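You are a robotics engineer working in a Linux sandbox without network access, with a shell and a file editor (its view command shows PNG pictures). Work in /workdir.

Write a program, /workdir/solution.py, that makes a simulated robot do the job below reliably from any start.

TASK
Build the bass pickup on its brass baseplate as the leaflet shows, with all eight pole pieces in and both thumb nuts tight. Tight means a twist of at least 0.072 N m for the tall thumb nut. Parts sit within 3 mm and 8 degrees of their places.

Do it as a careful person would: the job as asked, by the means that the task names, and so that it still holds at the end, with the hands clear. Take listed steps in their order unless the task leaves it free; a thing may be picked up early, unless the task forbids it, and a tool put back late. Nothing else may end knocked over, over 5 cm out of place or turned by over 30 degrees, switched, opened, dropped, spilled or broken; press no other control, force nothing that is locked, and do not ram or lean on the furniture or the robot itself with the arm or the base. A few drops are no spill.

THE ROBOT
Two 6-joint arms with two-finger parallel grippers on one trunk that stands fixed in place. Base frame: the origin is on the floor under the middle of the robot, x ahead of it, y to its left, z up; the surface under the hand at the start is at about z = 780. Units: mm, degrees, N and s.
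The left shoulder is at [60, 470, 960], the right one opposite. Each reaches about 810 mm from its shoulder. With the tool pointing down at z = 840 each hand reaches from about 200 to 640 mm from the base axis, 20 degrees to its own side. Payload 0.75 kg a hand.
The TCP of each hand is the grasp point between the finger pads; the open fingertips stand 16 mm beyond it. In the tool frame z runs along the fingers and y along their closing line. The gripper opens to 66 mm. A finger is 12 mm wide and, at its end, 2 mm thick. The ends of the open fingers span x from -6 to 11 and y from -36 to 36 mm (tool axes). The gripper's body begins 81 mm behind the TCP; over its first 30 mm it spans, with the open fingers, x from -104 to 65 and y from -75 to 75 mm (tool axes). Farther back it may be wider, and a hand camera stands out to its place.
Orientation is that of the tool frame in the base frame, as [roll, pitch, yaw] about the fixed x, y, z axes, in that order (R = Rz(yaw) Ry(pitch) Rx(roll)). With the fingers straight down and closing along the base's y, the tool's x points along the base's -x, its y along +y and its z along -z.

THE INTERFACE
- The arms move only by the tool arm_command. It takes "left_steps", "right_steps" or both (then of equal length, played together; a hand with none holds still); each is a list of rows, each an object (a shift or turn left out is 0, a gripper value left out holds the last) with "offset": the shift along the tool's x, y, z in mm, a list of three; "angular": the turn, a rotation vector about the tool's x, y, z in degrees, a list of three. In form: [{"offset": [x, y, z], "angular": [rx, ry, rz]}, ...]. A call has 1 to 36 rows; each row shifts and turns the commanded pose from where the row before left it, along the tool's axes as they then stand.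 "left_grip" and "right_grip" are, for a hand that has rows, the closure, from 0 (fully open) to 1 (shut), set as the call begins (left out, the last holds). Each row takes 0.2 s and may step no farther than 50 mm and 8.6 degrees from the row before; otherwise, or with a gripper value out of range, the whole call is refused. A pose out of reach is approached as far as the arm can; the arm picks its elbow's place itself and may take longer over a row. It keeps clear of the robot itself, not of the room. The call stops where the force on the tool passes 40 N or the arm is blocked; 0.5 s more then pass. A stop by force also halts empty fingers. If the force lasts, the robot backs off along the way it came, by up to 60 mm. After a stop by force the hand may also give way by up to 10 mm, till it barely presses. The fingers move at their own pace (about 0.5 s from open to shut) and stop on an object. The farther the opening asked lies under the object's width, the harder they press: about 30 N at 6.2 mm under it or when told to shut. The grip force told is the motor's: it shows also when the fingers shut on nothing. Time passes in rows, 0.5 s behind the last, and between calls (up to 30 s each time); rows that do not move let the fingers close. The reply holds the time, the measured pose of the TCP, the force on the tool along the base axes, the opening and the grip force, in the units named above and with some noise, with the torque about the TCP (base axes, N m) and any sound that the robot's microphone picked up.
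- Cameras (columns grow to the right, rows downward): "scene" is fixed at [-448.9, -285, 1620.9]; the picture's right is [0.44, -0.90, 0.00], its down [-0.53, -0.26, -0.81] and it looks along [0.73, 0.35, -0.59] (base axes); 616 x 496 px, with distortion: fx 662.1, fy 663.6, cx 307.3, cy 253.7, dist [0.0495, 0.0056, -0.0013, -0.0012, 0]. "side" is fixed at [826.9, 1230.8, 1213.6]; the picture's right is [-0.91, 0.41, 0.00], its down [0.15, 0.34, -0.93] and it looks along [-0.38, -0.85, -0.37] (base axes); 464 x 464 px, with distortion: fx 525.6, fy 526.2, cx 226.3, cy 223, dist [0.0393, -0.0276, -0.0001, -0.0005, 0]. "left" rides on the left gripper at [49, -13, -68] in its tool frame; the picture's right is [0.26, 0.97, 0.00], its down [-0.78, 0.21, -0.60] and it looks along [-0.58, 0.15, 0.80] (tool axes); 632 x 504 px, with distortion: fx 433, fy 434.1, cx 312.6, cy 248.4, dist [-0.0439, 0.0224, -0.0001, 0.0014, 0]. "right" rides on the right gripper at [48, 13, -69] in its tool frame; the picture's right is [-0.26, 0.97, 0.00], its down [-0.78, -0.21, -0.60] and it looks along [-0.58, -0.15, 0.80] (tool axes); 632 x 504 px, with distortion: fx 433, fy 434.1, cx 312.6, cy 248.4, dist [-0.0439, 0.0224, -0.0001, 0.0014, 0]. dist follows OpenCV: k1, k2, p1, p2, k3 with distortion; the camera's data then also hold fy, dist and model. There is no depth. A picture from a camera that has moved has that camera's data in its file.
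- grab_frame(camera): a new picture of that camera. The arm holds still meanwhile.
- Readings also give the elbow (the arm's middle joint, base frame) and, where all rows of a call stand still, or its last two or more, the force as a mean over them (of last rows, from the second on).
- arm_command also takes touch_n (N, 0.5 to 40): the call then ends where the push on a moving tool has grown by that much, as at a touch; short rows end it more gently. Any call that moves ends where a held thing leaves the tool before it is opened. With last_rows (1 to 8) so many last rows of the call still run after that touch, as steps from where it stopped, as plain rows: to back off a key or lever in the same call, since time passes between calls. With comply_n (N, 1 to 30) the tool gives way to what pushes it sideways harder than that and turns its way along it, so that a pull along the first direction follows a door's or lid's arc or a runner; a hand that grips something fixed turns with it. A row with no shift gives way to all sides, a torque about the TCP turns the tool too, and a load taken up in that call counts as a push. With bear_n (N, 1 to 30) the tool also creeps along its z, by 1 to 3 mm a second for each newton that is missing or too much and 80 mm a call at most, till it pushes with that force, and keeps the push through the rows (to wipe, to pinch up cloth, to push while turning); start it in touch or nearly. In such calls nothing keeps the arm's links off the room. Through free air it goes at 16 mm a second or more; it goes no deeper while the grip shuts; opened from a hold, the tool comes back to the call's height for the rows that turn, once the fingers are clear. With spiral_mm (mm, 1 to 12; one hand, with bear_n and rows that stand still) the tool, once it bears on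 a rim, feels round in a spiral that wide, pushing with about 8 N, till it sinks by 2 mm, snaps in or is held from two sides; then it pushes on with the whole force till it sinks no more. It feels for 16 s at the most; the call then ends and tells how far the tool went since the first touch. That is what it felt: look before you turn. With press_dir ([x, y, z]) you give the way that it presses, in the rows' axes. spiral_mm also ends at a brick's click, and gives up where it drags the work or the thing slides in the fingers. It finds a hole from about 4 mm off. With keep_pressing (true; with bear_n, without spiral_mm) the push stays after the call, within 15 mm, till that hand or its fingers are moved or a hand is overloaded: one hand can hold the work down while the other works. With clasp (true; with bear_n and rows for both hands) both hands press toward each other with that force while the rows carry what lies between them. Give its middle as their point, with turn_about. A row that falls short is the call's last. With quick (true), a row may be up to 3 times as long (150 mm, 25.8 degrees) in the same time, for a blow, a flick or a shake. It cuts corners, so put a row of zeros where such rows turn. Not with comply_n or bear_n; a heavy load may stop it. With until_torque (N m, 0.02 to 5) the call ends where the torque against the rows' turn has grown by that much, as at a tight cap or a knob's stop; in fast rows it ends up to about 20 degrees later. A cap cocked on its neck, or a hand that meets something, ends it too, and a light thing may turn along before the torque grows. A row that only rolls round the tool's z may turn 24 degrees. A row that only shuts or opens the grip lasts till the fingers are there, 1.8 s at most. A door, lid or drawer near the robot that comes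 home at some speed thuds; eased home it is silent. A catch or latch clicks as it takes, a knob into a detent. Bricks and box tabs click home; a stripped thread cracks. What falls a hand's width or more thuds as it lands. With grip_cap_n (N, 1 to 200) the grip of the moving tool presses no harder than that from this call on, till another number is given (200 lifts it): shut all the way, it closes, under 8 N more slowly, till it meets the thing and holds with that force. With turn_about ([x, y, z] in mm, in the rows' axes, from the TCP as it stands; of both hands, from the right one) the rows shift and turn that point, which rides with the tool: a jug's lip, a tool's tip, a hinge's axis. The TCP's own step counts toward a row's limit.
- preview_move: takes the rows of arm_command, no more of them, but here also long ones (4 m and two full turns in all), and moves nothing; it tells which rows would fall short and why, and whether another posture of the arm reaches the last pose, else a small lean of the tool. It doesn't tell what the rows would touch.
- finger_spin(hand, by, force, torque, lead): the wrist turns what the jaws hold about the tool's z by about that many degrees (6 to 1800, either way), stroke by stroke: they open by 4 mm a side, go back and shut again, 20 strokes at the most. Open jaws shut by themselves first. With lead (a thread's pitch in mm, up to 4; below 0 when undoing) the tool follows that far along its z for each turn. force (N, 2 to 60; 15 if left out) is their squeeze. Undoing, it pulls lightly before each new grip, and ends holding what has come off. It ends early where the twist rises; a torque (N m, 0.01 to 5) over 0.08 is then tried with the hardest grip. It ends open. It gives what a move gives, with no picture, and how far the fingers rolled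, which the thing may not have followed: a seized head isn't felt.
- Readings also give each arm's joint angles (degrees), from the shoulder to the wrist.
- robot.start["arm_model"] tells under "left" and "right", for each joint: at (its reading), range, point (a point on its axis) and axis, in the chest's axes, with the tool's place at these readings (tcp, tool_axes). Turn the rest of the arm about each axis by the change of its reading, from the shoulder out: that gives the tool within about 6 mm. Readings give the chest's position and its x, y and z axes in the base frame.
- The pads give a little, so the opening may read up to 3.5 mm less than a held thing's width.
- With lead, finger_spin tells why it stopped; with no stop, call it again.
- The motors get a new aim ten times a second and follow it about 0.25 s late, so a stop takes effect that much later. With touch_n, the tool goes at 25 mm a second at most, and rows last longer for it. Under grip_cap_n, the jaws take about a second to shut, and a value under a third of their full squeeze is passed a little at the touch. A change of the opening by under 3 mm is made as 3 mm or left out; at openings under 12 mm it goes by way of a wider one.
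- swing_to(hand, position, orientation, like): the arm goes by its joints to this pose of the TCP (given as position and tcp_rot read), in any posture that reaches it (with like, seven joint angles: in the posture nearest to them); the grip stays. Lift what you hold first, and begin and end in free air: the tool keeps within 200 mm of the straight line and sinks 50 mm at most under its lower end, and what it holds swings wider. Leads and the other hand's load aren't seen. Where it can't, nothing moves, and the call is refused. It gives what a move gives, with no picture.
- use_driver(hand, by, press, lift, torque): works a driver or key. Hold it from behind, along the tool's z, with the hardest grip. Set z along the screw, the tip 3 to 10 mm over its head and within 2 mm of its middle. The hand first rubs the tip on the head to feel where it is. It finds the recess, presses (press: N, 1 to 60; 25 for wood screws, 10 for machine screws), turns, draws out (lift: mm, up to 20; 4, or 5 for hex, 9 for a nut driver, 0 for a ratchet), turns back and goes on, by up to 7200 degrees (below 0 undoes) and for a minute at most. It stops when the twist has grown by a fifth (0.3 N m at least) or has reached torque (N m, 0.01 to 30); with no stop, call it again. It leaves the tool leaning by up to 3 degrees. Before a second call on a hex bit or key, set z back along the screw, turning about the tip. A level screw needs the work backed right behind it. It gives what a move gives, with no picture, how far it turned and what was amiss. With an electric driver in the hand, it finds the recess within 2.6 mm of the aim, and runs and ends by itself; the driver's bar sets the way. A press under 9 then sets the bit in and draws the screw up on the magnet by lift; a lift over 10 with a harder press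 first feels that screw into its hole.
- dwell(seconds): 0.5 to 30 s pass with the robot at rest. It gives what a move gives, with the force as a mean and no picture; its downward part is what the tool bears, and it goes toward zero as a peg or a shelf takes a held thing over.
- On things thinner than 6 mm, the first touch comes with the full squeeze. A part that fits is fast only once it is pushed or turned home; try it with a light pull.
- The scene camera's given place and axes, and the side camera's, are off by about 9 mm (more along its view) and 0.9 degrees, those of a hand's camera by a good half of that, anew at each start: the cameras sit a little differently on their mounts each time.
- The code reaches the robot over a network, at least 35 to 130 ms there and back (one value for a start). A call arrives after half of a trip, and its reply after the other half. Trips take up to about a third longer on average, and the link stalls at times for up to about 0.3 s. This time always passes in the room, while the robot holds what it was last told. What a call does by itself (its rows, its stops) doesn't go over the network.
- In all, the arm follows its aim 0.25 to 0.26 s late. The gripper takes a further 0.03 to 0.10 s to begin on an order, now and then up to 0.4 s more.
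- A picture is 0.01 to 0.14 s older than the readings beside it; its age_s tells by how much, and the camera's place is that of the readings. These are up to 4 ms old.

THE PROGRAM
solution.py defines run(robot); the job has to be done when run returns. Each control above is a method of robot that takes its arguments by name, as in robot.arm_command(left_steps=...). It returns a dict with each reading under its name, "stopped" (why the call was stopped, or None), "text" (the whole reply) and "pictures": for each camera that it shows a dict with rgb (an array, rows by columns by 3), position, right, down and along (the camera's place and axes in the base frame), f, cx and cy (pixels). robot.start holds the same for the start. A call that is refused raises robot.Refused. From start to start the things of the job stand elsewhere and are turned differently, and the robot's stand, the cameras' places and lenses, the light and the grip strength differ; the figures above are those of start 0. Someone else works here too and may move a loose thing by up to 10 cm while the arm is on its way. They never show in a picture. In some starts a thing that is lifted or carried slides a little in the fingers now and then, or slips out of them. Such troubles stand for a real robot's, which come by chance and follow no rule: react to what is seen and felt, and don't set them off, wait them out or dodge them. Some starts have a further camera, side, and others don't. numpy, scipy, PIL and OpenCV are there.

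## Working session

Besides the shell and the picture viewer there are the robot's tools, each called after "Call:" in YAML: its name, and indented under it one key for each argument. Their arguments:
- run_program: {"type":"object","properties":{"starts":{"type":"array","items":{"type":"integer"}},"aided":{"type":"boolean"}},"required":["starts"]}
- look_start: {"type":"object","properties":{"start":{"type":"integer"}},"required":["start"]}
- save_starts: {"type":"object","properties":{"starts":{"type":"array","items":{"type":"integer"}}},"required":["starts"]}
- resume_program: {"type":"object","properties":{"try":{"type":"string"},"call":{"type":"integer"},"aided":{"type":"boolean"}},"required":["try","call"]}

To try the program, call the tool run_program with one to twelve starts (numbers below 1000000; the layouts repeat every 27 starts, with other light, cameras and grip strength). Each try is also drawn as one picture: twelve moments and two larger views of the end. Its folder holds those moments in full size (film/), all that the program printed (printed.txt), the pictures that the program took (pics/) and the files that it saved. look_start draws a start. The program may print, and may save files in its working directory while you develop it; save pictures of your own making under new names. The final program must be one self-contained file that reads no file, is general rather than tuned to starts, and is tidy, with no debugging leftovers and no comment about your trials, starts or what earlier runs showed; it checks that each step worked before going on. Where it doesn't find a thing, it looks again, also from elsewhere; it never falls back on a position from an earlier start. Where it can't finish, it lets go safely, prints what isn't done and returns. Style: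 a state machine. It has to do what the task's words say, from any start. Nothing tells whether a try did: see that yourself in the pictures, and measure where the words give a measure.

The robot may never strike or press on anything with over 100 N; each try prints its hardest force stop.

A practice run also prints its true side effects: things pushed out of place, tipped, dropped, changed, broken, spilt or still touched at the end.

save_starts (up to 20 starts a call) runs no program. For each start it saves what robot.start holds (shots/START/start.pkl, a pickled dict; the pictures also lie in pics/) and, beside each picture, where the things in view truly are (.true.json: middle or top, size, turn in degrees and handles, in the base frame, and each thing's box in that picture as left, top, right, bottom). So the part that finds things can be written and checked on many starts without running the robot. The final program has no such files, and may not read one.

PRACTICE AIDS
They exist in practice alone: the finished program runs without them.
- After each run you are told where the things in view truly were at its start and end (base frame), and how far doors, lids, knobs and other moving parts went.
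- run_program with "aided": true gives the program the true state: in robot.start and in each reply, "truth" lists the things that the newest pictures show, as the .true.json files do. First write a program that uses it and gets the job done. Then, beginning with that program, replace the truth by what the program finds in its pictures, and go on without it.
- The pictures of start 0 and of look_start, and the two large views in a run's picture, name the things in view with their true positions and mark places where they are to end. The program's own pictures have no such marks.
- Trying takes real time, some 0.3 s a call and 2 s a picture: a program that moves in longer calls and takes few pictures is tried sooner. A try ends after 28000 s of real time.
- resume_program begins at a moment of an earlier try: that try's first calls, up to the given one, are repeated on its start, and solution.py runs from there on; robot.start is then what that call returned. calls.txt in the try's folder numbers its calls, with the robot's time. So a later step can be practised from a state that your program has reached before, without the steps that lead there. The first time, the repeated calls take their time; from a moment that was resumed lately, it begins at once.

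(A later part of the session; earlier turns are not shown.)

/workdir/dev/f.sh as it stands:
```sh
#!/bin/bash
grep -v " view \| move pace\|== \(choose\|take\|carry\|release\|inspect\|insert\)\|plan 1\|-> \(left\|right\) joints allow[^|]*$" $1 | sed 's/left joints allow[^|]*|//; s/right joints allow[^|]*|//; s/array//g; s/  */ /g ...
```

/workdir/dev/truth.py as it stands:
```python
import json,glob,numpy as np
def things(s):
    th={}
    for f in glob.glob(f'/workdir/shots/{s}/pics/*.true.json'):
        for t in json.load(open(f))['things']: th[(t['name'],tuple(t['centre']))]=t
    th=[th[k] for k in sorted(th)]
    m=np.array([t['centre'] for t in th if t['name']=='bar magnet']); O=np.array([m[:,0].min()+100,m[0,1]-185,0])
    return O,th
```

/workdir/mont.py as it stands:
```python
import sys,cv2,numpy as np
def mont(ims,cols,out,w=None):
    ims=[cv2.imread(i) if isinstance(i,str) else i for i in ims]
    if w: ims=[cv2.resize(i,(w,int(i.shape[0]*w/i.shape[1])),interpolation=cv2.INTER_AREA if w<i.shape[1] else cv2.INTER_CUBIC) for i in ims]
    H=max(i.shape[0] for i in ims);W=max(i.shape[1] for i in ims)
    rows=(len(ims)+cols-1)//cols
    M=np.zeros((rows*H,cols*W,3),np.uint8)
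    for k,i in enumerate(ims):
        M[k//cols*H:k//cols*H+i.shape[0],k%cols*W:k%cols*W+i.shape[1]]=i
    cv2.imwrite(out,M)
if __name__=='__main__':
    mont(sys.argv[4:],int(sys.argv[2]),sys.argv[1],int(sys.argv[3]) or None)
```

```bash
cd /workdir; cat src/7_plan.py; cat src/3_vision.py
```

```text
# ---------------------------------------------------------------- planning

HOVER, STEP_COST, SWITCH_COST = 45.0, 4.0, 0.8
AXLE, NUT_OPEN, NUT_HELD = np.array([0.5, 0, PINCH[2]]), 22.0, 13.0
WAY_OUT = np.array([shift(z=-back) for back in (0, 5, 11, 20, 32, HOVER)])


def strain(arm, tools):
    """How awkward it is for an arm to work at each of these poses; inf where it cannot."""
    q = arm.joints(np.array([tools, tools @ WAY_OUT[-1], shift(z=HOVER) @ tools]))
    cost = (np.maximum(50 - q[..., 2], 0) / 12) ** 2 + (np.maximum(30 - q[..., 4], 0) / 12) ** 2 + (q[..., 3] / 80) ** 2 + (q[..., 5] / 190) ** 4
    return np.where(within_limits(q, 2).all(0), cost.mean(0) + (angle(tools[:, :3, 2], -Z) / 60) ** 2, np.inf)


class Grip:
    """A pose of the tool at a part, the opening it comes or goes with, and how far the part has to drop."""

    def __init__(self, tool, width, opening, drop, cost):
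        self.tool, self.width, self.opening, self.drop, self.cost = tool, width, opening, drop, cost


def clear_grip(room, arm, tool, width, drops, least):
    """The lowest and widest grip at which the hand keeps clear, or None."""
    def clear(drop, margin):
        q = arm.joints(shift(z=drop) @ tool @ WAY_OUT)
        cloud = hand_balls(min(width + 2 * margin, FULL_GAP))
        return np.isfinite(q).all() and all(room.arm_clearance(arm, some, cloud, least) >= least for some in (q[:1], q[1:]))

    if not clear(drops[-1], 2.4):
        return None
    drop = next(drop for drop in drops if clear(drop, 2.4))
    margin, cost = next(((use, cost) for test, use, cost in ((8, 6, 0), (5, 3.5, 0.4)) if clear(drop, test)), (2, 1))
    body = room.arm_clearance(arm, arm.joints(shift(z=drop) @ tool), BODY_BALLS, 8)
    return Grip(tool, width, min(width + 2 * margin, FULL_GAP), drop, cost + 0.2 * drop + (8 - body) / 4)


class Site:
    """A pose at which a part is taken or put, and what each hold of each arm costs there.

    The costs are lower bounds until a hold has been checked against the room.
    """

    def __init__(self, kind, holds, T, room, arms, part=None, seat=None, drop=0.0, least=0.2, cost=0.0):
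        self.holds, self.T, self.room, self.arms, self.part, self.seat, self.least = holds, T, room, arms, part, seat, least
        self.drops = np.linspace(0, drop, 1 + int(drop / 0.7))
        self.tools = T @ kind.symmetries @ holds.poses[:, None]
        lowest = (self.tools[..., 2, :3] @ HAND_CORNERS.T).min(-1) + self.tools[..., 2, 3]
        possible = (lowest > carry(T, kind.shape.corners)[:, 2].min() - 12) & (holds.fits | (seat is None))[:, None]
        self.strains = np.full((len(arms), *possible.shape), np.inf)
        for strains, arm in zip(self.strains, arms):
            strains[possible] = strain(arm, self.tools[possible])
        self.strains += cost
        self.costs, self.grips = self.strains.min(2), {}

    def check(self, a, h):
        strains, best, cost = self.strains[a, h], None, np.inf
        for s in np.argsort(strains):
            if strains[s] + 0.3 >= cost:
                break
            grip = clear_grip(self.room, self.arms[a], self.tools[h, s], self.holds.widths[h], self.drops, self.least)
            if grip and strains[s] + grip.cost < cost:
                best, cost = grip, strains[s] + grip.cost
        self.grips[a, h], self.costs[a, h] = best, cost


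def cheapest(sites):
    """The site, arm and hold that cost least, or None."""
    while sites:
        site = min(sites, key=lambda s: (s.costs + s.holds.costs).min())
        step = np.unravel_index((site.costs + site.holds.costs).argmin(), site.costs.shape)
        if np.isinf(site.costs[step]):
            break
        if step in site.grips:
            return site, *step
        site.check(*step)
    return None


def staging_poses(kind, room, rests, count, rng):
    """Free places on the board where a part can be put down to be taken anew."""
    poses = []
    spots = grid((BOARD[0] + 20, BOARD[1] - 20, BOARD[2] + 20, BOARD[3] - 20), 5)
    for x, y in rng.permutation(spots):
        T = kind.resting(rests[len(poses) % len(rests)], np.array([[x, y, rng.uniform(0, 360), BOARD_Z]]))[0]
        footprint = carry(T, kind.balls[:, :3])[:, :2]
        if inside(BOARD, footprint, -8 if kind.round else 6).all() and not any(inside(g, footprint, 10).any() for g, _ in GROUNDS) \
                and room.clearance(balls(at_height(footprint, BOARD_Z + 12), 0), 11.9) >= 11.9:
            poses.append(T)
        if len(poses) == count:
            break
    return poses


class Transfer:
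    """One arm takes a part with a hold and, if that is planned, puts it at a target pose."""

    def __init__(self, start, a, h, end=None, cost=np.inf):
        self.part, self.arm, self.take, self.put = start.part, start.arms[a], start.grips[a, h], None
        self.target, self.seat, self.cost, self.makeshift = end and end.T, end and end.seat, cost, end is None


def first_transfer(sources, stages, goals, active):
    """The first step of the cheapest chain of transfers from a source by way of stages to a goal, or None."""
    sites, ends = sources + stages + goals, len(sources) + len(stages)
    extra = sources[0].holds.costs + STEP_COST + SWITCH_COST * np.array([[arm is not active] for arm in sources[0].arms])
    costs = np.array([(site.costs + extra / 2).ravel() for site in sites])
    edges = (costs[:, None] + costs).min(2)
    for _ in range(3000):
        to_go = np.r_[np.full(ends, np.inf), np.zeros(len(goals))]
        for _ in range(3):
            to_go[len(sources):ends] = (edges[len(sources):ends] + to_go).min(1, initial=np.inf)
        totals = (edges[:len(sources)] + to_go).min(1)
        if np.isinf(totals.min()):
            return None
        chain, steps = [totals.argmin()], []
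        while chain[-1] < ends:
            chain.append((edges[chain[-1]] + to_go).argmin())
            steps.append(np.unravel_index((costs[chain[-2]] + costs[chain[-1]]).argmin(), extra.shape))
        unchecked = [(k, step) for i, step in enumerate(steps) for k in chain[i:i + 2] if step not in sites[k].grips]
        if not unchecked:
            note("plan", len(steps), round(totals.min(), 1))  #dev
            return Transfer(sites[chain[0]], *steps[0], sites[chain[1]], totals.min())
        k, step = min(unchecked, key=lambda u: len(sources) <= u[0] < ends)
        sites[k].check(*step)
        costs[k] = (sites[k].costs + extra / 2).ravel()
        edges[k] = edges[:, k] = (costs[k] + costs).min(1)
    return None


def free_seats(kind, parts):
    """The seats that may be filled next. The near coil goes first, so that the far one can slant in beside it."""
    free = [k for k in range(len(kind.seats)) if not any(part.kind is kind and part.seat == k for part in parts)]
    return free[:1] if kind is COIL else free


def plan_take(kind, parts, room_without, arms, active, rng, whim=0.0):
    """The next transfer that brings a loose part of this kind nearer to a free seat, or None. A whim varies the choice."""
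    def sources(holds):
        return [Site(kind, holds, part.T, room_without(part), arms, part, cost=whim * rng.random((len(arms), len(holds.costs), 1)))
                for part in parts if part.kind is kind and part.seat is None]

    room, starts = room_without(None), sources(kind.holds)
    goals = [Site(kind, kind.holds, kind.seats[k], room, arms, seat=k, drop=kind.drop) for k in free_seats(kind, parts)]
    transfer = first_transfer(starts, [], goals, active)
    if (transfer is None or transfer.cost > 3 * STEP_COST) and cheapest(starts):
        rests = [UPRIGHT, ON_SIDE, ON_SIDE, ON_SIDE] if kind.round else [UPRIGHT]
        stages = [Site(kind, kind.holds, T, room, arms) for T in staging_poses(kind, room, rests, 100, rng)]
        transfer = first_transfer(starts, stages, goals, active)
    if transfer is None:
        makeshift = cheapest(sources(kind.makeshifts))
        transfer = makeshift and Transfer(*makeshift)
    return transfer


def plan_put(transfer, held, width, parts, room, rng):
    """Settles how a part is put down, now that it is known how it sits in the fingers. Tells whether it can be."""
    kind, holds = transfer.part.kind, Holds([(inverse(held), width, 0, True)])

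    def site(T, seat=None, drop=2.0, cost=0.0):
        return Site(kind, holds, T, room, [transfer.arm], seat=seat, drop=drop, least=-0.6, cost=cost)

    if transfer.seat is not None:
        best = cheapest([site(kind.seats[k], k, kind.drop, 2.0 * (k != transfer.seat)) for k in free_seats(kind, parts)])
    else:
        best = transfer.target is not None and cheapest([site(transfer.target)])
    if not best:
        rolls = (0, 90, 90) if kind.round else (0,) if kind is COVER else (0, -25, 25, -48, 48)
        places = staging_poses(kind, room, turn(X, rolls), 100, rng)
        best = cheapest([site(T, drop=5.0, cost=4 * (1 - np.abs(T[2, :3]).max()) + np.hypot(T[0, 3] + 40, T[1, 3] / 3) / 30) for T in places])
    if best:
        transfer.target, transfer.seat, transfer.put = best[0].T, best[0].seat, best[0].grips[best[1:]]
    return bool(best)


def plan_strokes(nut, room, arms, active):
    """An arm, its pose in the middle of a stroke round a nut, and the stroke's span; None if no arm can get at it.

    A loose nut is taken by its top, which leaves room for long strokes; a snug one as deep as can be.
    """
    rolls, options = turn(Z, np.arange(-60, 61, 6)), []
    for height in (809.5, 812.5, 815.5)[0 if nut.snug else 2:]:
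        point = np.r_[nut.T[:2, 3], height]
        for arm, lean in itertools.product(arms, range(0, 19, 3)):
            across = unit(np.cross(point - arm.base()[:3, 3], Z))
            R = turn(across, lean) @ turn(Z, -90 * np.sign(point[1])) @ DOWN @ rolls
            tools = pose(R, point - R @ (PINCH - 0.6 * X if nut.snug else AXLE))
            q, costs = arm.joints(tools), strain(arm, tools)
            free = [np.isfinite(cost) and room.arm_clearance(arm, at, hand_balls(NUT_OPEN), 1) >= 1 for at, cost in zip(q, costs)]
            for a, b in np.flatnonzero(np.diff(np.r_[0, free, 0])).reshape(-1, 2):
                if b - a > (6 if height < 815 else 5):
                    cost = costs[a:b].mean() + (lean / 6) ** 2 + (15 if nut.snug else 60) / (b - a) + SWITCH_COST * (arm is not active)
                    options.append((cost, arm, line(tools[a], tools[b - 1], 3)[1], min(6.0 * (b - 1 - a), 48 if nut.snug else 120)))
        if options:
            return min(options, key=lambda option: option[0])[1:]
    return None

# ---------------------------------------------------------------- pictures

BINS = 12


class Trace:
    """Edge samples as one picture shows them: points, pixels, and normals that point outward."""

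    def __init__(self, points, pixels, normals, tones, lengths):
        self.points, self.pixels, self.normals, self.tones, self.lengths = points, pixels, normals, tones, lengths

    def __len__(self):
        return len(self.points)

    def bins(self, count=BINS, period=np.pi):
        return np.round(np.arctan2(self.normals[:, 1], self.normals[:, 0]) * count / period).astype(int) % count


class View:
    """A picture, the pose T of its camera, and the fingers in front of it."""

    def __init__(self, picture):
        self.rgb = np.asarray(picture["rgb"])[..., :3]
        self.focal = np.array([picture["f"], picture.get("fy", picture["f"])])
        self.centre = np.array([picture["cx"], picture["cy"]])
        self.lens = np.array(picture.get("dist", np.zeros(5)), float)
        axes = np.array([picture[name] for name in ("right", "down", "along")]).T
        self.T = pose(Rotation.from_matrix(axes).as_matrix(), picture["position"])
        self.image = cv2.GaussianBlur(self.rgb.astype(np.float32), (0, 0), 0.6)
        self.fingers, self.mount = [], np.eye(4)

    @property
    def eye(self):
        return self.T[:3, 3]

    def depth(self, points):
        return (points - self.eye) @ self.T[:3, 2]

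    def project(self, points):
        q = (points - self.eye) @ self.T[:3, :3]
        x, y = (np.clip(q[..., k] / np.maximum(q[..., 2], 1e-3), -1.5, 1.5) for k in (0, 1))
        k1, k2, p1, p2, k3 = self.lens
        r = x * x + y * y
        gain = 1 + r * (k1 + r * (k2 + r * k3))
        bent = [x * gain + 2 * p1 * x * y + p2 * (r + 2 * x * x), y * gain + p1 * (r + 2 * y * y) + 2 * p2 * x * y]
        return np.stack(bent, -1) * self.focal + self.centre

    def within(self, pixels, border=4):
        return ((pixels > border) & (pixels < np.array(self.rgb.shape[1::-1]) - 1 - border)).all(-1)

    def sees(self, points, others=(), margin=0.7):
        """Which points are in the picture and hidden neither by a finger nor by the (shape, pose) pairs."""
        seen = self.within(self.project(points)) & (self.depth(points) > 10)
        tool = self.T @ inverse(self.mount)
        for hulls, T, grown in [(self.fingers, tool, margin)] + [(s.hulls, T, -0.3) for s, T in others]:
            back = inverse(T)
            eye, local = carry(back, self.eye[None])[0], carry(back, points)
            for hull in hulls:
                seen[seen] = ~hull.hides(eye, local[seen], grown)
        return seen

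    def trace(self, shape, T, others=(), exact=True, margin=0.7):
        rows = shape.table[shape.table[:, 17] >= exact]
        rows = rows[self.sees(carry(T, rows[:, :3]), others, margin)]
        rows = rows[shape.showing(rows, carry(inverse(T), self.eye[None])[0])]
        points = carry(T, rows[:, :3])
        pixels = self.project(points)
        along = unit(self.project(points + 0.1 * rows[:, 3:6] @ T[:3, :3].T) - pixels)
        side = rows[:, 9:12] - rows[:, 6:9] * (rows[:, 9:12] * rows[:, 6:9]).sum(1, keepdims=True) / \
            (rows[:, 6:9] ** 2).sum(1, keepdims=True)
        outward = self.project(points + 0.1 * unit(side) @ T[:3, :3].T) - pixels
        normals = along[:, ::-1] * [-1, 1]
        normals *= np.where((normals * outward).sum(1) < 0, -1, 1)[:, None]
        return Trace(points, pixels, normals, rows[:, 12:15], rows[:, 15])

    def nearest_edges(self, trace, reach):
        """For each sample, how far along its normal the picture has an edge (nan: none within reach)."""
        steps = np.arange(-reach - 1, reach + 1.1, 0.5)
        profile = 0
        for aside in (-1, 0, 1):
            start = trace.pixels + aside * trace.normals[:, ::-1] * [-1, 1]
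            grid = (start[:, None] + steps[:, None] * trace.normals[:, None]).astype(np.float32)
            profile = profile + cv2.remap(self.image, grid[..., 0], grid[..., 1], cv2.INTER_CUBIC,
                                          borderMode=cv2.BORDER_REPLICATE) / 3
        slope = profile[:, 2:] - profile[:, :-2]
        power = np.where(trace.tones.any(1)[:, None], (slope * trace.tones[:, None]).sum(2), np.sqrt((slope ** 2).mean(2)))
        before, here, after, steps = power[:, :-2], power[:, 1:-1], power[:, 2:], steps[2:-2]
        merit = np.where((here >= before) & (here > after) & (here > 3), np.sqrt(np.abs(here)) * np.exp(-(steps / reach) ** 2), 0)
        best = (np.arange(len(merit)), merit.argmax(1))
        bend = np.minimum(before[best] - 2 * here[best] + after[best], -1e-6)
        return np.where(merit[best] > 0, steps[best[1]] + 0.25 * (before[best] - after[best]) / bend, np.nan)

    def leverage(self, trace, pivot):
        """Pixels along each normal for a step of the thing: mm along and degrees about the axes."""
        slope = np.stack([((self.project(trace.points + 0.01 * e) - trace.pixels) * trace.normals).sum(1) for e in (X, Y, Z)], 1) * 100
        return np.c_[slope, np.radians(np.cross(trace.points - pivot, slope))]

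    def thin_edges(self):
        """For each pixel on an edge the bin of the edge's direction, and -1 elsewhere."""
        level = 16 * np.sqrt(cv2.GaussianBlur(self.image, (0, 0), 0.6) + 8)
        gx, gy = cv2.Scharr(level, -1, 1, 0) / 32, cv2.Scharr(level, -1, 0, 1) / 32
        direction = 0.5 * np.arctan2(2 * (gx * gy).mean(2), (gx * gx - gy * gy).mean(2))
        size = np.sqrt((gx * gx + gy * gy).mean(2))
        v, u = np.indices(size.shape, np.float32)
        peak = size > 1.8 + 2.5 * np.percentile(size, 30)
        for sign in (-1, 1):
            peak &= size >= cv2.remap(size, u + sign * np.cos(direction), v + sign * np.sin(direction), cv2.INTER_LINEAR)
        return np.where(peak, np.round(direction * BINS / np.pi) % BINS, -1).astype(np.int8)

    def silhouette(self, hulls, T, grown):
        """The pixels that solids at a pose cover, grown by so many pixels."""
        mask = np.zeros(self.rgb.shape[:2], np.uint8)
        for hull in hulls:
            corners = carry(T, hull.corners)
            corners = np.linspace(corners, corners[np.argmax(self.depth(corners))], 8).reshape(-1, 3)
            corners = corners[self.depth(corners) > 10]
            if len(corners) > 2:
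                cv2.fillConvexPoly(mask, cv2.convexHull(np.round(self.project(corners)).astype(np.int32)), 1)
        return cv2.dilate(mask, np.ones((2 * grown + 1,) * 2)) > 0


class Fit:
    """A measured pose, what the pictures tell about it, and how many samples met an edge."""

    def __init__(self, T, information, seen, met):
        self.T, self.information, self.seen, self.met = T, information, seen, met
        self.share = met / max(seen, 1)
        self.merit = met - 0.5 * seen


def fit_pose(views, shape, T, prior, reaches, others=(), expected=None, pivot=None, margin=0.7):
    """Moves a shape until its edges lie on those of the pictures.

    prior is the information about the step from the expected pose, taken about the pivot.
    """
    expected = T if expected is None else expected
    handle = np.eye(4) if pivot is None else inverse(expected) @ shift(*pivot)
    for reach in reaches:
        levers, misses, seen = [np.zeros((0, 6))], [np.zeros(0)], 0
        for view in views:
            trace = view.trace(shape, T, others, margin=margin)
            if len(trace):
                miss = view.nearest_edges(trace, reach)
                found = np.isfinite(miss)
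                levers.append(view.leverage(trace, (T @ handle)[:3, 3])[found])
                misses.append(miss[found])
                seen += len(trace)
        levers, misses = np.vstack(levers), np.concatenate(misses)
        pull, step, noise = prior @ difference(T @ handle, expected @ handle), np.zeros(6), max(reach / 3, 0.6)
        for scale in (2.0, 1.0, 0.7, 0.7):
            weights = 1 / (1 + ((misses - levers @ step) / (scale * noise)) ** 2) / noise ** 2
            information = levers.T @ (levers * weights[:, None])
            step = np.linalg.solve(information + prior, levers.T @ (weights * misses) + pull)
        T = nudge(T @ handle, step) @ inverse(handle)
    return Fit(T, information, seen, int((np.abs(misses - levers @ step) < 1.0).sum()))


def bench_guesses(view, span):
    """Poses of the bench that bring its outline onto the borders between blue and wood."""
    image, trace = view.image, view.trace(BENCH, np.eye(4))
    if len(trace) < 30:
        return []
    warmth = cv2.GaussianBlur(np.clip(warm(image) / 0.06, -1, 1), (0, 0), 1.5)[::2, ::2]
    gx, gy = cv2.Sobel(warmth, -1, 1, 0), cv2.Sobel(warmth, -1, 0, 1)
    size, pad = np.hypot(gx, gy) + 1e-6, span // 2 + 40
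    votes = [np.maximum((gx * np.cos(a) + gy * np.sin(a)) / size, 0) ** 8 * np.minimum(size / 2.5, 1)
             for a in np.arange(24, dtype=np.float32) * np.pi / 12]
    votes = [np.pad(cv2.GaussianBlur(cv2.dilate(v, np.ones((3, 3))), (0, 0), 1), pad) for v in votes]
    bins = (trace.bins(24, 2 * np.pi) + np.where(trace.tones[:, 0] < 0, 12, 0)) % 24
    middle, matches = trace.pixels.mean(0), []
    for roll in (-6, -3, 0, 3, 6):
        for scale in (0.9, 0.95, 1, 1.05, 1.1):
            pixels = (trace.pixels - middle) @ turn(Z, roll)[:2, :2].T * scale + middle
            total = np.zeros((span + 1, span + 1), np.float32)
            for (u, v), b in zip(np.round(pixels / 2).astype(int) + pad - span // 2, bins):
                total += votes[b][v:v + span + 1, u:u + span + 1]
            best = np.unravel_index(total.argmax(), total.shape)
            matches.append((total[best], pixels + 2 * (np.array(best[::-1]) - span // 2)))
    guesses = []
    for _, pixels in sorted(matches, key=lambda m: -m[0])[:6]:
        T = shift(*view.eye)
        for _ in range(3):
            points = carry(T @ shift(*-view.eye), trace.points)
            now = view.project(points)
            levers = np.vstack([view.leverage(Trace(points, now, np.tile(n, (len(now), 1)), None, None), T[:3, 3]) for n in np.eye(2)])
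            damping = spread(T, 12.0, 4.0) * 500
            pull = damping @ difference(T, shift(*view.eye))
            T = nudge(T, np.linalg.solve(levers.T @ levers + damping, levers.T @ (pixels - now).T.ravel() + pull))
        guesses.append(T @ shift(*-view.eye))
    return guesses


def warm(image):
    """Below zero on the blue board, above it on wood and brass."""
    return (image[..., 0] - image[..., 2]) / (image.sum(-1) + 20)


def find_bench(views):
    """Roughly where the baseplate is in the base frame, from the pattern of blue and wood."""
    cell, reach = 5, np.array([150, 300])
    plane = np.stack(np.meshgrid(*[np.arange(-r, r + 1, cell) for r in reach], indexing="ij"), -1)
    pattern = np.where(inside(BOARD, plane) & ~inside(FRAME, plane) & ~inside(BLOCK, plane), -1, 1).astype(np.float32)
    used = (plane[..., 0] < 115).astype(np.float32)
    corner = np.array([240, -340]) - reach
    x, y = np.meshgrid(np.arange(corner[0], 800, cell), np.arange(corner[1], 760, cell), indexing="ij")
    points, total = np.stack([x, y, np.full(x.shape, BOARD_Z)], -1), 0
    for view in views:
        pixels = view.project(points).astype(np.float32)
        colour = cv2.remap(cv2.GaussianBlur(view.image, (0, 0), 1), pixels[..., 0], pixels[..., 1], cv2.INTER_LINEAR)
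        valid = (view.within(pixels) & (view.depth(points) > 50) & (colour.max(-1) > 60)).astype(np.float32)
        value = np.clip(warm(colour), -0.15, 0.25) * valid

        def summed(a, b):
            return cv2.matchTemplate(a, b, cv2.TM_CCORR)

        n = summed(valid, used) + 1
        mean_value, mean_pattern = summed(value, used) / n, summed(valid, pattern * used) / n
        joint = summed(value, pattern * used) / n - mean_value * mean_pattern
        variances = np.maximum(summed(value ** 2, used) / n - mean_value ** 2, 1e-3) * np.maximum(1 - mean_pattern ** 2, 0.3)
        total = total + cv2.GaussianBlur(np.maximum(joint, 0) ** 2 / variances * np.sqrt(n / used.sum()), (0, 0), 2)
    best = np.unravel_index(total.argmax(), total.shape)
    return np.r_[corner + reach + cell * np.array(best), 0.0], total[best]
```

```bash
cd /workdir; dev/f.sh runs/015_start19/log.txt 170 | awk -F'[][]' '$2>=85 && $2<=140'; cat dev/tr.py; cat dev/d5.py
```

```text
[86] 197s seen magnet [-55.23 184.96 801.9 ] [ 0.21 0.22 -0.01] 0 deg 0.74/161
[90] 202s home [ 0.01 0.15 -0.26] [-0.11 -0.1 0.38] lead [-0.17 -0.07 -0. ] off 0.15
[94] 205s take [ 0.29 0.1 0.62 -0.07 -0.06 0.43] F[ 1.5 -0.2 3.8] gap 23.7 g 0.0
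[97] 208s held magnet [-0.39 0.04 -0.43 0.5 -0.7 -0.14] 0.83/99 F[ 1.3 -0.7 -5.3] gap 10.7 g 32.6
[97] 208s put seat 1 [ 11.5 0. 795. ] up [0. 0. 1.] lean 1 open 18.7 drop 0.0
[99] 211s held magnet [ 0.1 0.08 -0.38 0.75 0.38 -0.11] 0.86/100 F[-8.1 11.8 0.1] gap 10.7 g 33.3
[103] 216s home [-0.22 -0.27 0.26] [-0.24 -0.21 -0.03] lead [-0.21 -0.14 0. ] off 0.35
[104] 217s down 10.6 [ 0.13 0.14 -10.61 -0.25 -0.21 -0.03] F[ 1.7 -0.8 3.7] gap 10.7 g 33.2
[105] 218s down 5.1 [-0.23 0.7 -5.1 -0.23 -0.16 -0. ] F[ 1.1 -0.6 3.4] gap 10.7 g 33.2
[106] 218s down 2.1 [ 0.24 0.31 -2.05 -0.19 -0.14 0.02] F[ 1.8 -2.3 6.4] gap 10.7 g 32.9
[107] 219s down 2.0 [ 0.18 0.52 -2.03 -0.12 -0.12 0.02] F[ 5.1 -4.3 10.5] gap 10.7 g 32.8
[108] 220s down 2.0 [ 0.05 0.53 -1.97 -0.13 -0.09 0.02] F[ 3.2 -3.6 10.8] gap 10.7 g 33.0
[110] 238s  {'bear_n': 6, 'spiral_mm': 2.5, 'press_dir': [-0.009, -0.02, 1.0]} -> the left tool went since the first touch: [0.9, 2.0, 0.2]
[111] 238s held magnet [-0.14 -0.16 0.44 -0.17 -0.19 0.14] 0.96/91 F[ 8.4 -16.7 6.2] gap 10.7 g 32.8
[111] 238s felt 1.9 [-0.65 -1.25 -1.93 1.54 0.57 1.24] F[ 8.4 -16.7 6.2] gap 10.7 g 32.8
[113] 240s held magnet [ 0.07 0.02 -0.2 0.12 0.05 -0.04] 0.84/99 F[ 1.2 -1.4 -5.3] gap 10.7 g 33.3
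[118] 245s home [ 0.23 -0.6 0.93] [-0.28 0.03 0.22] lead [-0.21 -0.14 0. ] off 0.67
[122] 250s home [ 1.11 -0.43 1.42] [-0.15 -0.38 -0.08] lead [-0.21 -0.14 0. ] off 1.22
[126] 254s home [0.24 0.32 0.64] [-0.38 -0.11 -0.08] lead [-0.21 -0.14 0. ] off 0.42
[127] 255s down 14.1 [ -0.61 0.67 -14.14 -0.24 0.04 -0.03] F[-2. 3.4 6.1] gap 10.7 g 32.7
[129] 274s  {'bear_n': 6, 'spiral_mm': 3.0, 'press_dir': [-0.014, -0.021, 1.0]} -> the left tool went since the first touch: [0.3, 2.1, 0.0]
[130] 274s held magnet [-0.11 -0.03 0.46 -0.62 -0.39 -0.27] 0.84/95 F[ 1.2 -11.2 9. ] gap 10.7 g 32.7
[130] 274s felt 1.5 [-0.74 -1. -1.51 1.37 0.84 1.1 ] F[ 1.2 -11.2 9. ] gap 10.7 g 32.7
[133] 278s seated magnet 1 [-0.18 0.95 0.11 0.02 0.08 0.13] 0.70/73 first 0.70 truth (([ 21., -9., 800.]), -90.0, 13)
[133] 278s == approach coil [ -0. 184.88 799.42] left seat 0 lean 0 open 22.0/34.0 cpu 70
[136] 281s seen coil [ -0. 184.88 799.42] [ 0.32 0.22 -0.05] 0 deg 0.99/173
[140] 286s home [0.53 0.25 0.38] [-0.03 -0.25 0.28] lead [0.05 0.19 0. ] off 0.58
exec(open('dev/load.py').read())
# truth near the plate at given calls: run call call ...
run=sys.argv[1].replace('s','_start'); O,_=things(int(run.split('start')[1])%27 if int(run.split('start')[1])>39 else int(run.split('start')[1]))
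TR=[e for e in getlog(run) if e[0]=='truth']
for c in map(int,sys.argv[2:]):
    e=min(TR,key=lambda e:abs(e[1]-c)); print(e[1],*['%s%s y%.0f t%.0f |'%(t['name'].split()[-1][:3]+t['name'][:2],(np.array(t['centre'])-O).astype(int).tolist(),t['yaw'],t['tilt']) for t in e[2] if abs(t['centre'][0]-O[0])<45 and abs(t['centre'][1]-O[1])<85])
exec(open('dev/load.py').read())
KIND={k.name:k for k in ORDER}
def note(w,*a):
    if w=='seated': print('   seated best %.2f/%d first %.2f/%d'%(a[1].share,a[1].seen,a[2].share,a[2].seen), difference(a[0].T,a[1].T).round(1),end='')
for run in sys.argv[1:]:
    L=getlog(run); V={e[1]:e[2] for e in L if e[0]=='view'}; TR={e[1]:e[2] for e in L if e[0]=='truth'}; O,_=things(int(run.split('start')[1])); seated=[]
    for e in L:
        if e[0]!='seen': continue
        k=KIND[e[2]]; v=getview(run,V[e[1]]); p=Part(k,e[3]); t0=time.time()
        tr=min([np.array(t['centre'])-O for t in TR[e[1]] if t['name'].split()[-1]==k.name.split()[-1]] or [np.zeros(3)],key=lambda c:np.linalg.norm(c-p.centre))
        if abs(p.centre[0])<12 and abs(p.centre[1])<65:
            if k is NUT: p.T=shift(z=THREAD)@p.T
            print(e[1],k.name,'truth',(tr-p.centre).round(),end=''); p.seat=0; print(" NONE"*(fit_seated([v],p,seated) is None),end="")
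            if k is POLE:
                for dy in (-19,19):
                    q=Part(k,shift(y=dy)@p.T)
                    if abs(q.T[1,3])<30 and all(np.linalg.norm(s.centre-q.centre)>3 for s in seated): print('\n      absent',end=''); print(" NONE"*(fit_seated([v],q,seated+[p]) is None),end="")
            if k is not NUT: p.T=e[4]; seated.append(p)
            print()
        elif k.round:
            f=find_parts([v],{k:1},around(p.centre,15),seated,[p])
            print(e[1],k.name,'truth',(tr-p.centre).round(),*( [(f[0].centre-p.centre).round(1),'ang %.0f'%angle(f[0].T[:3,2],p.T[:3,2]),'%.2f/%d'%(f[0].fit.share,f[0].fit.seen)] if f else ['NONE']),'%.1fs'%(time.time()-t0))
```

```bash
cd /workdir; sed -n 1,250p src/2_shapes.py | grep -n "magnet\|rail\|RAIL\|def " | head -40; cat dev/dbg.py
```

```text
19:def rounded(x0, x1, y0, y1, r=0.0):
27:def circle(r, x=0.0, y=0.0, n=24):
33:def inside(region, points, grown=0.0):
38:def at_height(outline, z):
45:    def __init__(self, corners, grown=0.0):
50:    def distance(self, points):
53:    def hides(self, eye, points, margin):
71:    def __init__(self, pitch):
74:    def edge(self, a, b, face, side, tone=ANY, contour=False, exact=True):
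82:    def rim(self, outline, z, up, **style):
88:    def hole(self, r, x, y, z, up, tone=DARKER, exact=True):
93:    def solid(self, outline, z0, z1):
96:    def walls(self, outline, z0, z1, exact=True):
103:    def prism(self, outline, z0, z1, exact=True):
109:    def steel(self, rings):
118:    def showing(self, rows, eye):
128:    def corners(self):
132:def bench_shape():
163:def magnet_shape():
170:def coil_shape():
185:def pole_shape():
195:def cover_shape():
208:def nut_shape():
232:def finger_hulls(gap):
236:def finger_shape(gap):

# ---- dev overlay
import pickle, time, traceback, base64, zlib, io
np.set_printoptions(suppress=True, linewidth=220, precision=2)
LOG, TEXT, CALLS, T0, NOW = [], [], [0], time.time(), [0.0]
STARTS = {(384.5, 402.7, 1034.2): 0, (378.2, 174.0, 998.7): 1, (350.3, 408.3, 1103.3): 2, (335.7, 108.7, 998.5): 3, (364.7, 328.1, 1092.6): 4, (324.1, 264.6, 1128.6): 5, (322.2, 144.9, 1061.2): 6, (353.6, 363.4, 1064.6): 7, (273.5, 93.0, 1068.0): 8, (340.4, 92.3, 998.2): 9, (369.9, 193.3, 1027.2): 10, (369.8, 192.9, 998.6): 11, (325.0, 262.9, 1124.5): 12, (322.1, 145.0, 1037.5): 13, (345.3, 360.6, 1105.2): 14, (332.9, 346.5, 1104.3): 15, (260.5, 126.4, 1096.5): 16, (333.5, 115.8, 1024.0): 17, (316.3, 371.0, 1071.1): 18, (328.1, 131.0, 1047.3): 19, (308.6, 324.4, 1125.9): 20, (325.8, 135.7, 998.8): 21, (270.8, 101.2, 1075.1): 22, (332.8, 118.7, 1038.8): 23, (276.9, 84.1, 1080.5): 24, (395.6, 290.2, 1080.4): 25, (340.4, 241.7, 1067.8): 26, (367.2, 464.7, 1025.6): 27, (262.8, 120.3, 1071.3): 28, (360.5, 420.3, 1045.3): 29, (343.3, 79.2, 997.9): 30, (334.5, 250.0, 1079.1): 31, (413.6, 329.3, 1035.9): 32, (322.1, 144.5, 998.6): 33, (384.5, 372.3, 1073.9): 34, (339.6, 94.4, 997.6): 35, (326.0, 135.6, 998.8): 36, (322.0, 145.2, 998.8): 37, (324.7, 138.5,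 998.5): 38, (414.2, 355.7, 1077.4): 39}
def which(robot): return min(STARTS.items(), key=lambda kv: np.linalg.norm(np.array(kv[0]) - robot.start["left_position"]))[1]
class Counted:
    def __init__(self, robot): self._r, self.start, self.Refused = robot, robot.start, robot.Refused
    def __getattr__(self, name):
        def call(**kw):
            r = getattr(self._r, name)(**kw); CALLS[0] += 1; NOW[0] = r.get("time_s", NOW[0])
            if r.get("truth") and name == "grab_frame": LOG.append(("truth", CALLS[0], r["truth"]))
            if name not in ("arm_command", "grab_frame", "swing_to") or r.get("stopped") or "sound" in r.get("text", "") or set(kw) & {"bear_n", "until_torque", "touch_n"}:
                say(name, {k: v for k, v in kw.items() if "steps" not in k}, "->", " | ".join(l for l in r["text"].splitlines() if not l.startswith(("left_", "right_", "chest", "time_s", "truth")))[:500])
            return r
        return call
def say(*a):
    TEXT.append(f"[{CALLS[0]}] {NOW[0]:.0f}s " + " ".join(map(str, a)))
def slim(view):
    return dict(call=view.call, hand=view.arm.hand, T=view.T, mount=view.mount, q=view.q, gap=view.gap, focal=view.focal, centre=view.centre, lens=view.lens)
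def force(arm):
    r, h = arm.reply, arm.hand
    return f"F{np.array(r[h + '_wrist_force'])} gap {arm.gap} g {r[h + '_grip_force']}"
def truths(job, name, near=None):
    t = next((t[2] for t in LOG[::-1] if t[0] == "truth"), [])
    c = [(np.array(x["centre"]) - job.origin, x["yaw"], x["tilt"]) for x in t if name in x["name"]]
    return min(c, key=lambda c: np.linalg.norm(c[0] - near), default=None) if near is not None else c
def note(what, *a):
    if what == "view":
        v = a[0]; v.call, v.gap = CALLS[0], v.arm.gap
        LOG.append(("view", CALLS[0], slim(v)))
        say(f"view {v.arm.hand} ok={a[1]} share={getattr(v,'share',-1):.2f} trim={difference(v.arm.cameras(v.q, v.arm.errors), v.T)}")
    elif what == "state":
        job, state = a; name, t = state.__name__, job.transfer; JOB[:] = [job]
        say("==", name, *((t.part.kind.name, t.part.centre, t.arm.hand, "seat", t.seat, "makeshift" * t.makeshift, "lean %.0f" % angle(t.take.tool[:3, 2], -Z), "open %.1f/%.1f" % (t.take.width, t.take.opening), "cpu %.0f" % time.process_time()) if name == "approach" else ()))
        if name == "approach": LOG.append(("parts", CALLS[0], [(p.kind.name, p.T, p.seat) for p in job.parts], t.take.tool))
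        HOOK(job, name)
    elif what == "sent":
        arm = a[0]; LOG.append(("sent", CALLS[0], arm.hand, arm.aim, arm.q, arm.tool(), arm.gap, arm.reply[arm.hand + "_wrist_force"]))
    elif what == "move":
        arm, q, ways, pace = a; say(f"  move pace {pace} miss {difference(arm.tool(), arm.tool(q))}")
    elif what == "home":
        arm, T, way, points, lead, off = a; say("home", arm.misses(T, points).mean(0), difference(arm.tool(), T)[3:], "lead", lead - way, "off %.2f" % off)
    elif what == "keep":
        LOG.append((a[0], CALLS[0]) + a[1:])
    elif what == "stock":
        job = a[0]; say("stock", {k.name: n for k, n in job.missing().items() if n}); LOG.append(("stock", CALLS[0], [(p.kind.name, p.T, p.seat) for p in job.parts]))
    elif what == "held":
        name, before, fit, hand, arm = a; LOG.append(("held", CALLS[0], name, before, inverse(hand) @ fit.T))
        say("held", name, difference(shift(*PINCH), inverse(hand) @ fit.T @ inverse(before) @ shift(*PINCH)), f"{fit.share:.2f}/{fit.seen}", force(arm))
    elif what == "seen":
        part, found = a; LOG.append(("seen", CALLS[0], part.kind.name, part.T, found[0].T if found else part.T))
        say("seen", part.kind.name, part.centre, *((found[0].centre - part.centre, "%.0f deg" % np.linalg.norm(difference(part.T, part.kind.nearest(found[0].T, part.T))[3:]), f"{found[0].fit.share:.2f}/{found[0].fit.seen}") if found else ("NONE",)))
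    elif what == "seated":
        part, best, first = a; LOG.append(("seen", CALLS[0], part.kind.name, part.T, best.T))
        say("seated", part.kind.name, part.seat, difference(part.T, best.T), f"{best.share:.2f}/{best.seen} first {first.share:.2f}", "truth", truths(JOB[0], part.kind.name.split()[-1], part.centre))
    elif what == "put":
        t = a[0]; say("put seat", t.seat, t.target[:3, 3], "up", t.target[2, :3], "lean %.0f open %.1f drop %.1f" % (angle(t.put.tool[:3, 2], -Z), t.put.opening, t.put.drop))
    elif what == "stroke":
        job = a[0]; arm, middle, span = job.strokes
        say("stroke %.0f" % job.rolled(), "total %.0f" % job.nut.turned, arm.misses(middle @ pose(turn(Z, job.rolled() - span / 2)), AXLE[None])[0], force(arm), *["twist %.2f" % t for t in a[1:]], *(["truth", truths(job, "nut", job.nut.centre)] if LOG[-1][0] == "view" else []))
    elif what == "miss":
        say(a[0], a[1], force(a[2]))
    elif what in ("candidate", "states"):
        pass
    else:
        say(what, *a)
JOB = []
def HOOK(job, name): pass
_print = print
def print(*a):
    say("PRINT", *a); _print(f"[{CALLS[0]}]", *a)
def run(robot):
    try:
        experiment(Counted(robot))
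    except Exception:
        _print(traceback.format_exc()[-900:]); say(traceback.format_exc())
    pickle.dump(LOG, open("log.pkl", "wb")); open("log.txt", "w").write("\n".join(TEXT) + "\n")
    _print("calls", CALLS[0], "t %.0f" % NOW[0], "cpu %.0f" % time.process_time(), "wall %.0f" % (time.time() - T0))
```

```bash
cd /workdir; sed -n 1,18p src/2_shapes.py; sed -n 128,247p src/2_shapes.py; cat dev/load.py; cat dev/h2.py
```

```text
# ---------------------------------------------------------------- shapes

TABLE_Z, BOARD_Z, PLATE_Z, PIN_TOP_Z = 780.0, 792.0, 795.0, 809.0
BOARD = (-130.0, 90.0, -270.0, 270.0)
FRAME = (-31.95, 31.95, -81.55, 81.55)
BLOCK = (-108.0, -27.0, -262.0, -120.0)
ROWS = (-11.5, 11.5)
HOLES = (-28.5, -9.5, 9.5, 28.5)
PIN_Y, STUD_Y = 39.5, 64.0
MAGNET_H, COIL_H, POLE_H, COVER_H, EAR_H, NUT_H = 7.0, 13.0, 20.0, 23.5, 3.5, 22.0
POLE_R, NUT_R, BORE_R, COLLAR_R, COLLAR_H, THREAD = 4.75, 8.4, 2.73, 5.1, 4.0, 4.8

# Tones: how the colour changes from the inside of an edge to its outside.
ANY, DARKER, LIGHTER = (0, 0, 0), (-0.4, -0.4, -0.2), (0.4, 0.4, 0.2)
OFF_WOOD, ONTO_WOOD, OFF_BLUE = (-1, 0, 0), (1, 0, 0), (0.7, 0, -0.3)


    def corners(self):
        return np.vstack([hull.corners for hull in self.hulls])


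def bench_shape():
    s = Shape(3.0)
    s.solid(rounded(*FRAME), BOARD_Z, PLATE_Z)
    s.rim(rounded(*FRAME), 796, 1, tone=OFF_WOOD)
    s.solid(rounded(*BLOCK), BOARD_Z, 799)
    s.rim(rounded(*BLOCK), 799, 1, tone=OFF_WOOD)
    for x in (-90, -45):
        for y in (-140, -174, -208, -242):
            s.hole(5.1, x, y, 799, 1, OFF_WOOD)
            s.hole(5.1, x, y, BOARD_Z, 1, exact=False)
    for y in (165, 205):
        s.solid(rounded(-115, -40, y - 4, y + 4), BOARD_Z, 798)
        s.rim(rounded(-115, -40, y - 4, y + 4), 798, 1, tone=OFF_WOOD)
        s.rim(rounded(-115, -40, y - 4, y + 4), BOARD_Z, -1, exact=False)
    s.rim(rounded(*FRAME), BOARD_Z, -1, exact=False)
    s.rim(rounded(*BLOCK), BOARD_Z, -1, exact=False)
    s.rim(rounded(-27.3, 27.3, -75.4, 75.4), 795.5, 1, exact=False)
    for x in (-19.2, -3.9, 3.9, 19.2):
        s.prism(rounded(x - 0.75, x + 0.75, -30, 30), PLATE_Z, PLATE_Z + 2, exact=False)
    for sign in (-1, 1):
        s.prism(circle(2.5, 0, sign * STUD_Y, 8), PLATE_Z, PIN_TOP_Z, exact=False)
        for x in ROWS:
            s.prism(circle(1.5, x, sign * PIN_Y, 6), PLATE_Z, PIN_TOP_Z, exact=False)
    s.pitch = 4.0
    s.solid(rounded(*BOARD), TABLE_Z, BOARD_Z)
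    s.rim(rounded(*BOARD), BOARD_Z, 1, tone=OFF_BLUE, contour=True)
    s.rim(rounded(*BOARD), TABLE_Z + 1, -1, tone=OFF_BLUE, contour=True)
    s.rim(rounded(*BOARD), BOARD_Z, 1, exact=False)
    return s


def magnet_shape():
    s = Shape(2.0)
    s.prism(rounded(-37, 37, -6, 6), 0, MAGNET_H)
    s.table = np.repeat(s.table, np.where(np.abs(s.table[:, 0]) > 36.5, 2, 1), 0)
    return s


def coil_shape():
    s = Shape(2.5)
    flange = rounded(-46, 46, -11, 11, 9)
    s.solid(rounded(-44, 44, -9.5, 9.5, 8), 0, COIL_H)
    for face, inner, up in ((COIL_H, COIL_H - 2.1, 1), (0, 2.1, -1)):
        s.solid(flange, face, inner)
        s.rim(flange, face, up)
        s.rim(flange, inner, -up)
        for x in HOLES:
            s.hole(5.05, x, 0, face, up)
        for x in (-PIN_Y, PIN_Y):
            s.hole(1.8, x, 0, face, up)
    return s


def pole_shape():
    s = Shape(1.5)
    s.prism(circle(POLE_R), 0.7, POLE_H - 0.7)
    s.solid(circle(POLE_R - 0.7, n=12), 0, POLE_H)
    s.rim(circle(POLE_R - 0.7, n=16), POLE_H, 1)
    s.rim(circle(POLE_R - 0.7, n=16), 0, -1)
    s.steel([(0, 0, POLE_R - 0.5, 0), (POLE_R, 0.5, POLE_R, POLE_H - 0.5), (POLE_R - 0.5, POLE_H, 0, POLE_H)])
    return s


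def cover_shape():
    s = Shape(3.0)
    s.prism(rounded(-49.7, 49.7, -26, 26, 3), 0, COVER_H)
    for x in (-59, 59):
        s.prism(rounded(x - 14, x + 14, -9, 9, 4), 0, EAR_H)
    for x in HOLES:
        for y in ROWS:
            s.hole(5.4, x, y, COVER_H, 1, ANY)
    for x in (-STUD_Y, STUD_Y):
        s.hole(2.7, x, 0, EAR_H, 1, ANY)
    return s


def nut_shape():
    s, flutes = Shape(1.5), circle(NUT_R + 0.5)
    s.solid(circle(NUT_R), COLLAR_H, NUT_H)
    s.rim(circle(NUT_R + 0.1), NUT_H, 1)
    s.rim(flutes, COLLAR_H + 0.5, -1)
    s.walls(flutes, COLLAR_H + 0.5, NUT_H - 0.5)
    s.prism(circle(COLLAR_R), 0, COLLAR_H)
    s.hole(BORE_R, 0, 0, NUT_H, 1, ANY)
    s.hole(BORE_R, 0, 0, 0, -1, ANY)
    s.steel([(BORE_R, 0, COLLAR_R, 0), (COLLAR_R, 0, COLLAR_R, COLLAR_H), (COLLAR_R, COLLAR_H, NUT_R, COLLAR_H),
             (NUT_R, COLLAR_H, NUT_R, NUT_H), (NUT_R, NUT_H, BORE_R, NUT_H)])
    return s


BENCH = bench_shape()

# A finger, for one on the tool's +y side with the jaws shut: the four corners of its tip and of
# its root (near and far from the camera, inner and outer), and the block that carries it.
PINCH, TIP_WIDTH, FULL_GAP = np.array([3.6, 0.0, 16.0]), 10.4, 66.0
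FINGER = np.array([(8.77, 0, 16), (8.77, 0.4, 16), (-1.6, 0, 16), (-1.6, 0.4, 16),
                   (21.1, 5.4, -44), (21.1, 25.6, -44), (-22.1, 5.4, -44), (-22.1, 22, -44)])
KNUCKLE = np.array([(x, y, z) for x in (-27, 27) for y in (5.4, 24) for z in (-40, -80)], float)


def finger_hulls(gap):
    return [Hull((corners + [0, gap / 2, 0]) * [1, side, 1]) for corners in (FINGER, KNUCKLE) for side in (-1, 1)]


def finger_shape(gap):
    """The edges of both fingers that stand against the background in the hand camera."""
    s = Shape(1.0)
    for side in (-1, 1):
        c = (FINGER + [0, gap / 2, 0]) * [1, side, 1]
        for a, b, out in ((c[0], c[2], Z), (c[1], (c[1] + c[5]) / 2, X + side * Y), (c[2], (c[2] + c[6]) / 2, -X - side * Y)):
            s.edge(a + unit(b - a), b - unit(b - a), X - Z, X - Z + 1e-3 * out, LIGHTER)
    return s


OPEN_FINGERS = finger_hulls(FULL_GAP)

import sys,pickle,json,time,glob,os
sys.path[:0]=['/workdir','/workdir/dev']
for f in sorted(glob.glob('/workdir/src/*.py')): exec(compile(open(f).read(),f,'exec'))
from mont import mont
from truth import things
np.set_printoptions(suppress=True,linewidth=220,precision=2)
def note(*a): pass
import functools
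@functools.lru_cache(None)
def getlog(run): return pickle.load(open(f'/workdir/runs/{run}/log.pkl','rb'))
@functools.lru_cache(None)
def picfiles(run):
    fs=sorted(glob.glob(f"/workdir/runs/{run}/pics/*.png"),key=lambda f:int(os.path.basename(f).split('_')[0]))
    return dict(zip([e[1] for e in getlog(run) if e[0]=='view'][::-1],fs[::-1]))
def getview(run,d):
    f=picfiles(run)[d['call']]
    v=View(dict(rgb=cv2.imread(f)[...,::-1],f=d['focal'][0],fy=d['focal'][1],cx=d['centre'][0],cy=d['centre'][1],dist=d['lens'],right=d['T'][:3,0],down=d['T'][:3,1],along=d['T'][:3,2],position=d['T'][:3,3]))
    v.mount,v.fingers,v.q,v.gap,v.call=d['mount'],finger_hulls(d['gap']),d['q'],d['gap'],d['call']; return v
def draw(v,items,scale=1,crop=None,exact=True):
    o,size=np.zeros(2),np.array(v.rgb.shape[1::-1])
    if crop is not None: o=v.project(np.array(crop[0],float))-crop[1]; size=np.array([2*crop[1]]*2)
    im=cv2.warpAffine(np.ascontiguousarray(v.rgb[...,::-1]),np.c_[np.eye(2)*scale,-o*scale],tuple((size*scale).astype(int)),flags=cv2.INTER_CUBIC)
    for k,(s,T) in enumerate(items):
        for u in v.trace(s,T,exact=exact).pixels: cv2.circle(im,tuple(((u-o)*scale).round().astype(int)),0 if scale<2 else 1,(0,0,255) if s is BENCH else (0,255,0),-1)
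    return im
exec(open('dev/load.py').read())
KIND={k.name:k for k in ORDER}
ims=[]
for a in sys.argv[1:]:
    run,cs=a.split(':'); run=run.replace('s','_start')
    V={e[1]:e[2] for e in getlog(run) if e[0]=='view'}; H={e[1]:e for e in getlog(run) if e[0] in('held','seen')}
    for c in map(int,cs.split(',')):
        v=getview(run,V[c]); e=H[c]; k=KIND[e[2].replace(' slid','')]
        T=v.T@inverse(v.mount)@e[4] if e[0]=='held' else e[4]
        r=int(1.5*k.radius*v.focal[0]/v.depth(k.centre(T)))+4
        ims+=[draw(v,[],150/r,(k.centre(T),r))[:298,:298],draw(v,[(k.shape,T)],150/r,(k.centre(T),r))[:298,:298]]
mont(ims,6,'v/a.png',298)
```

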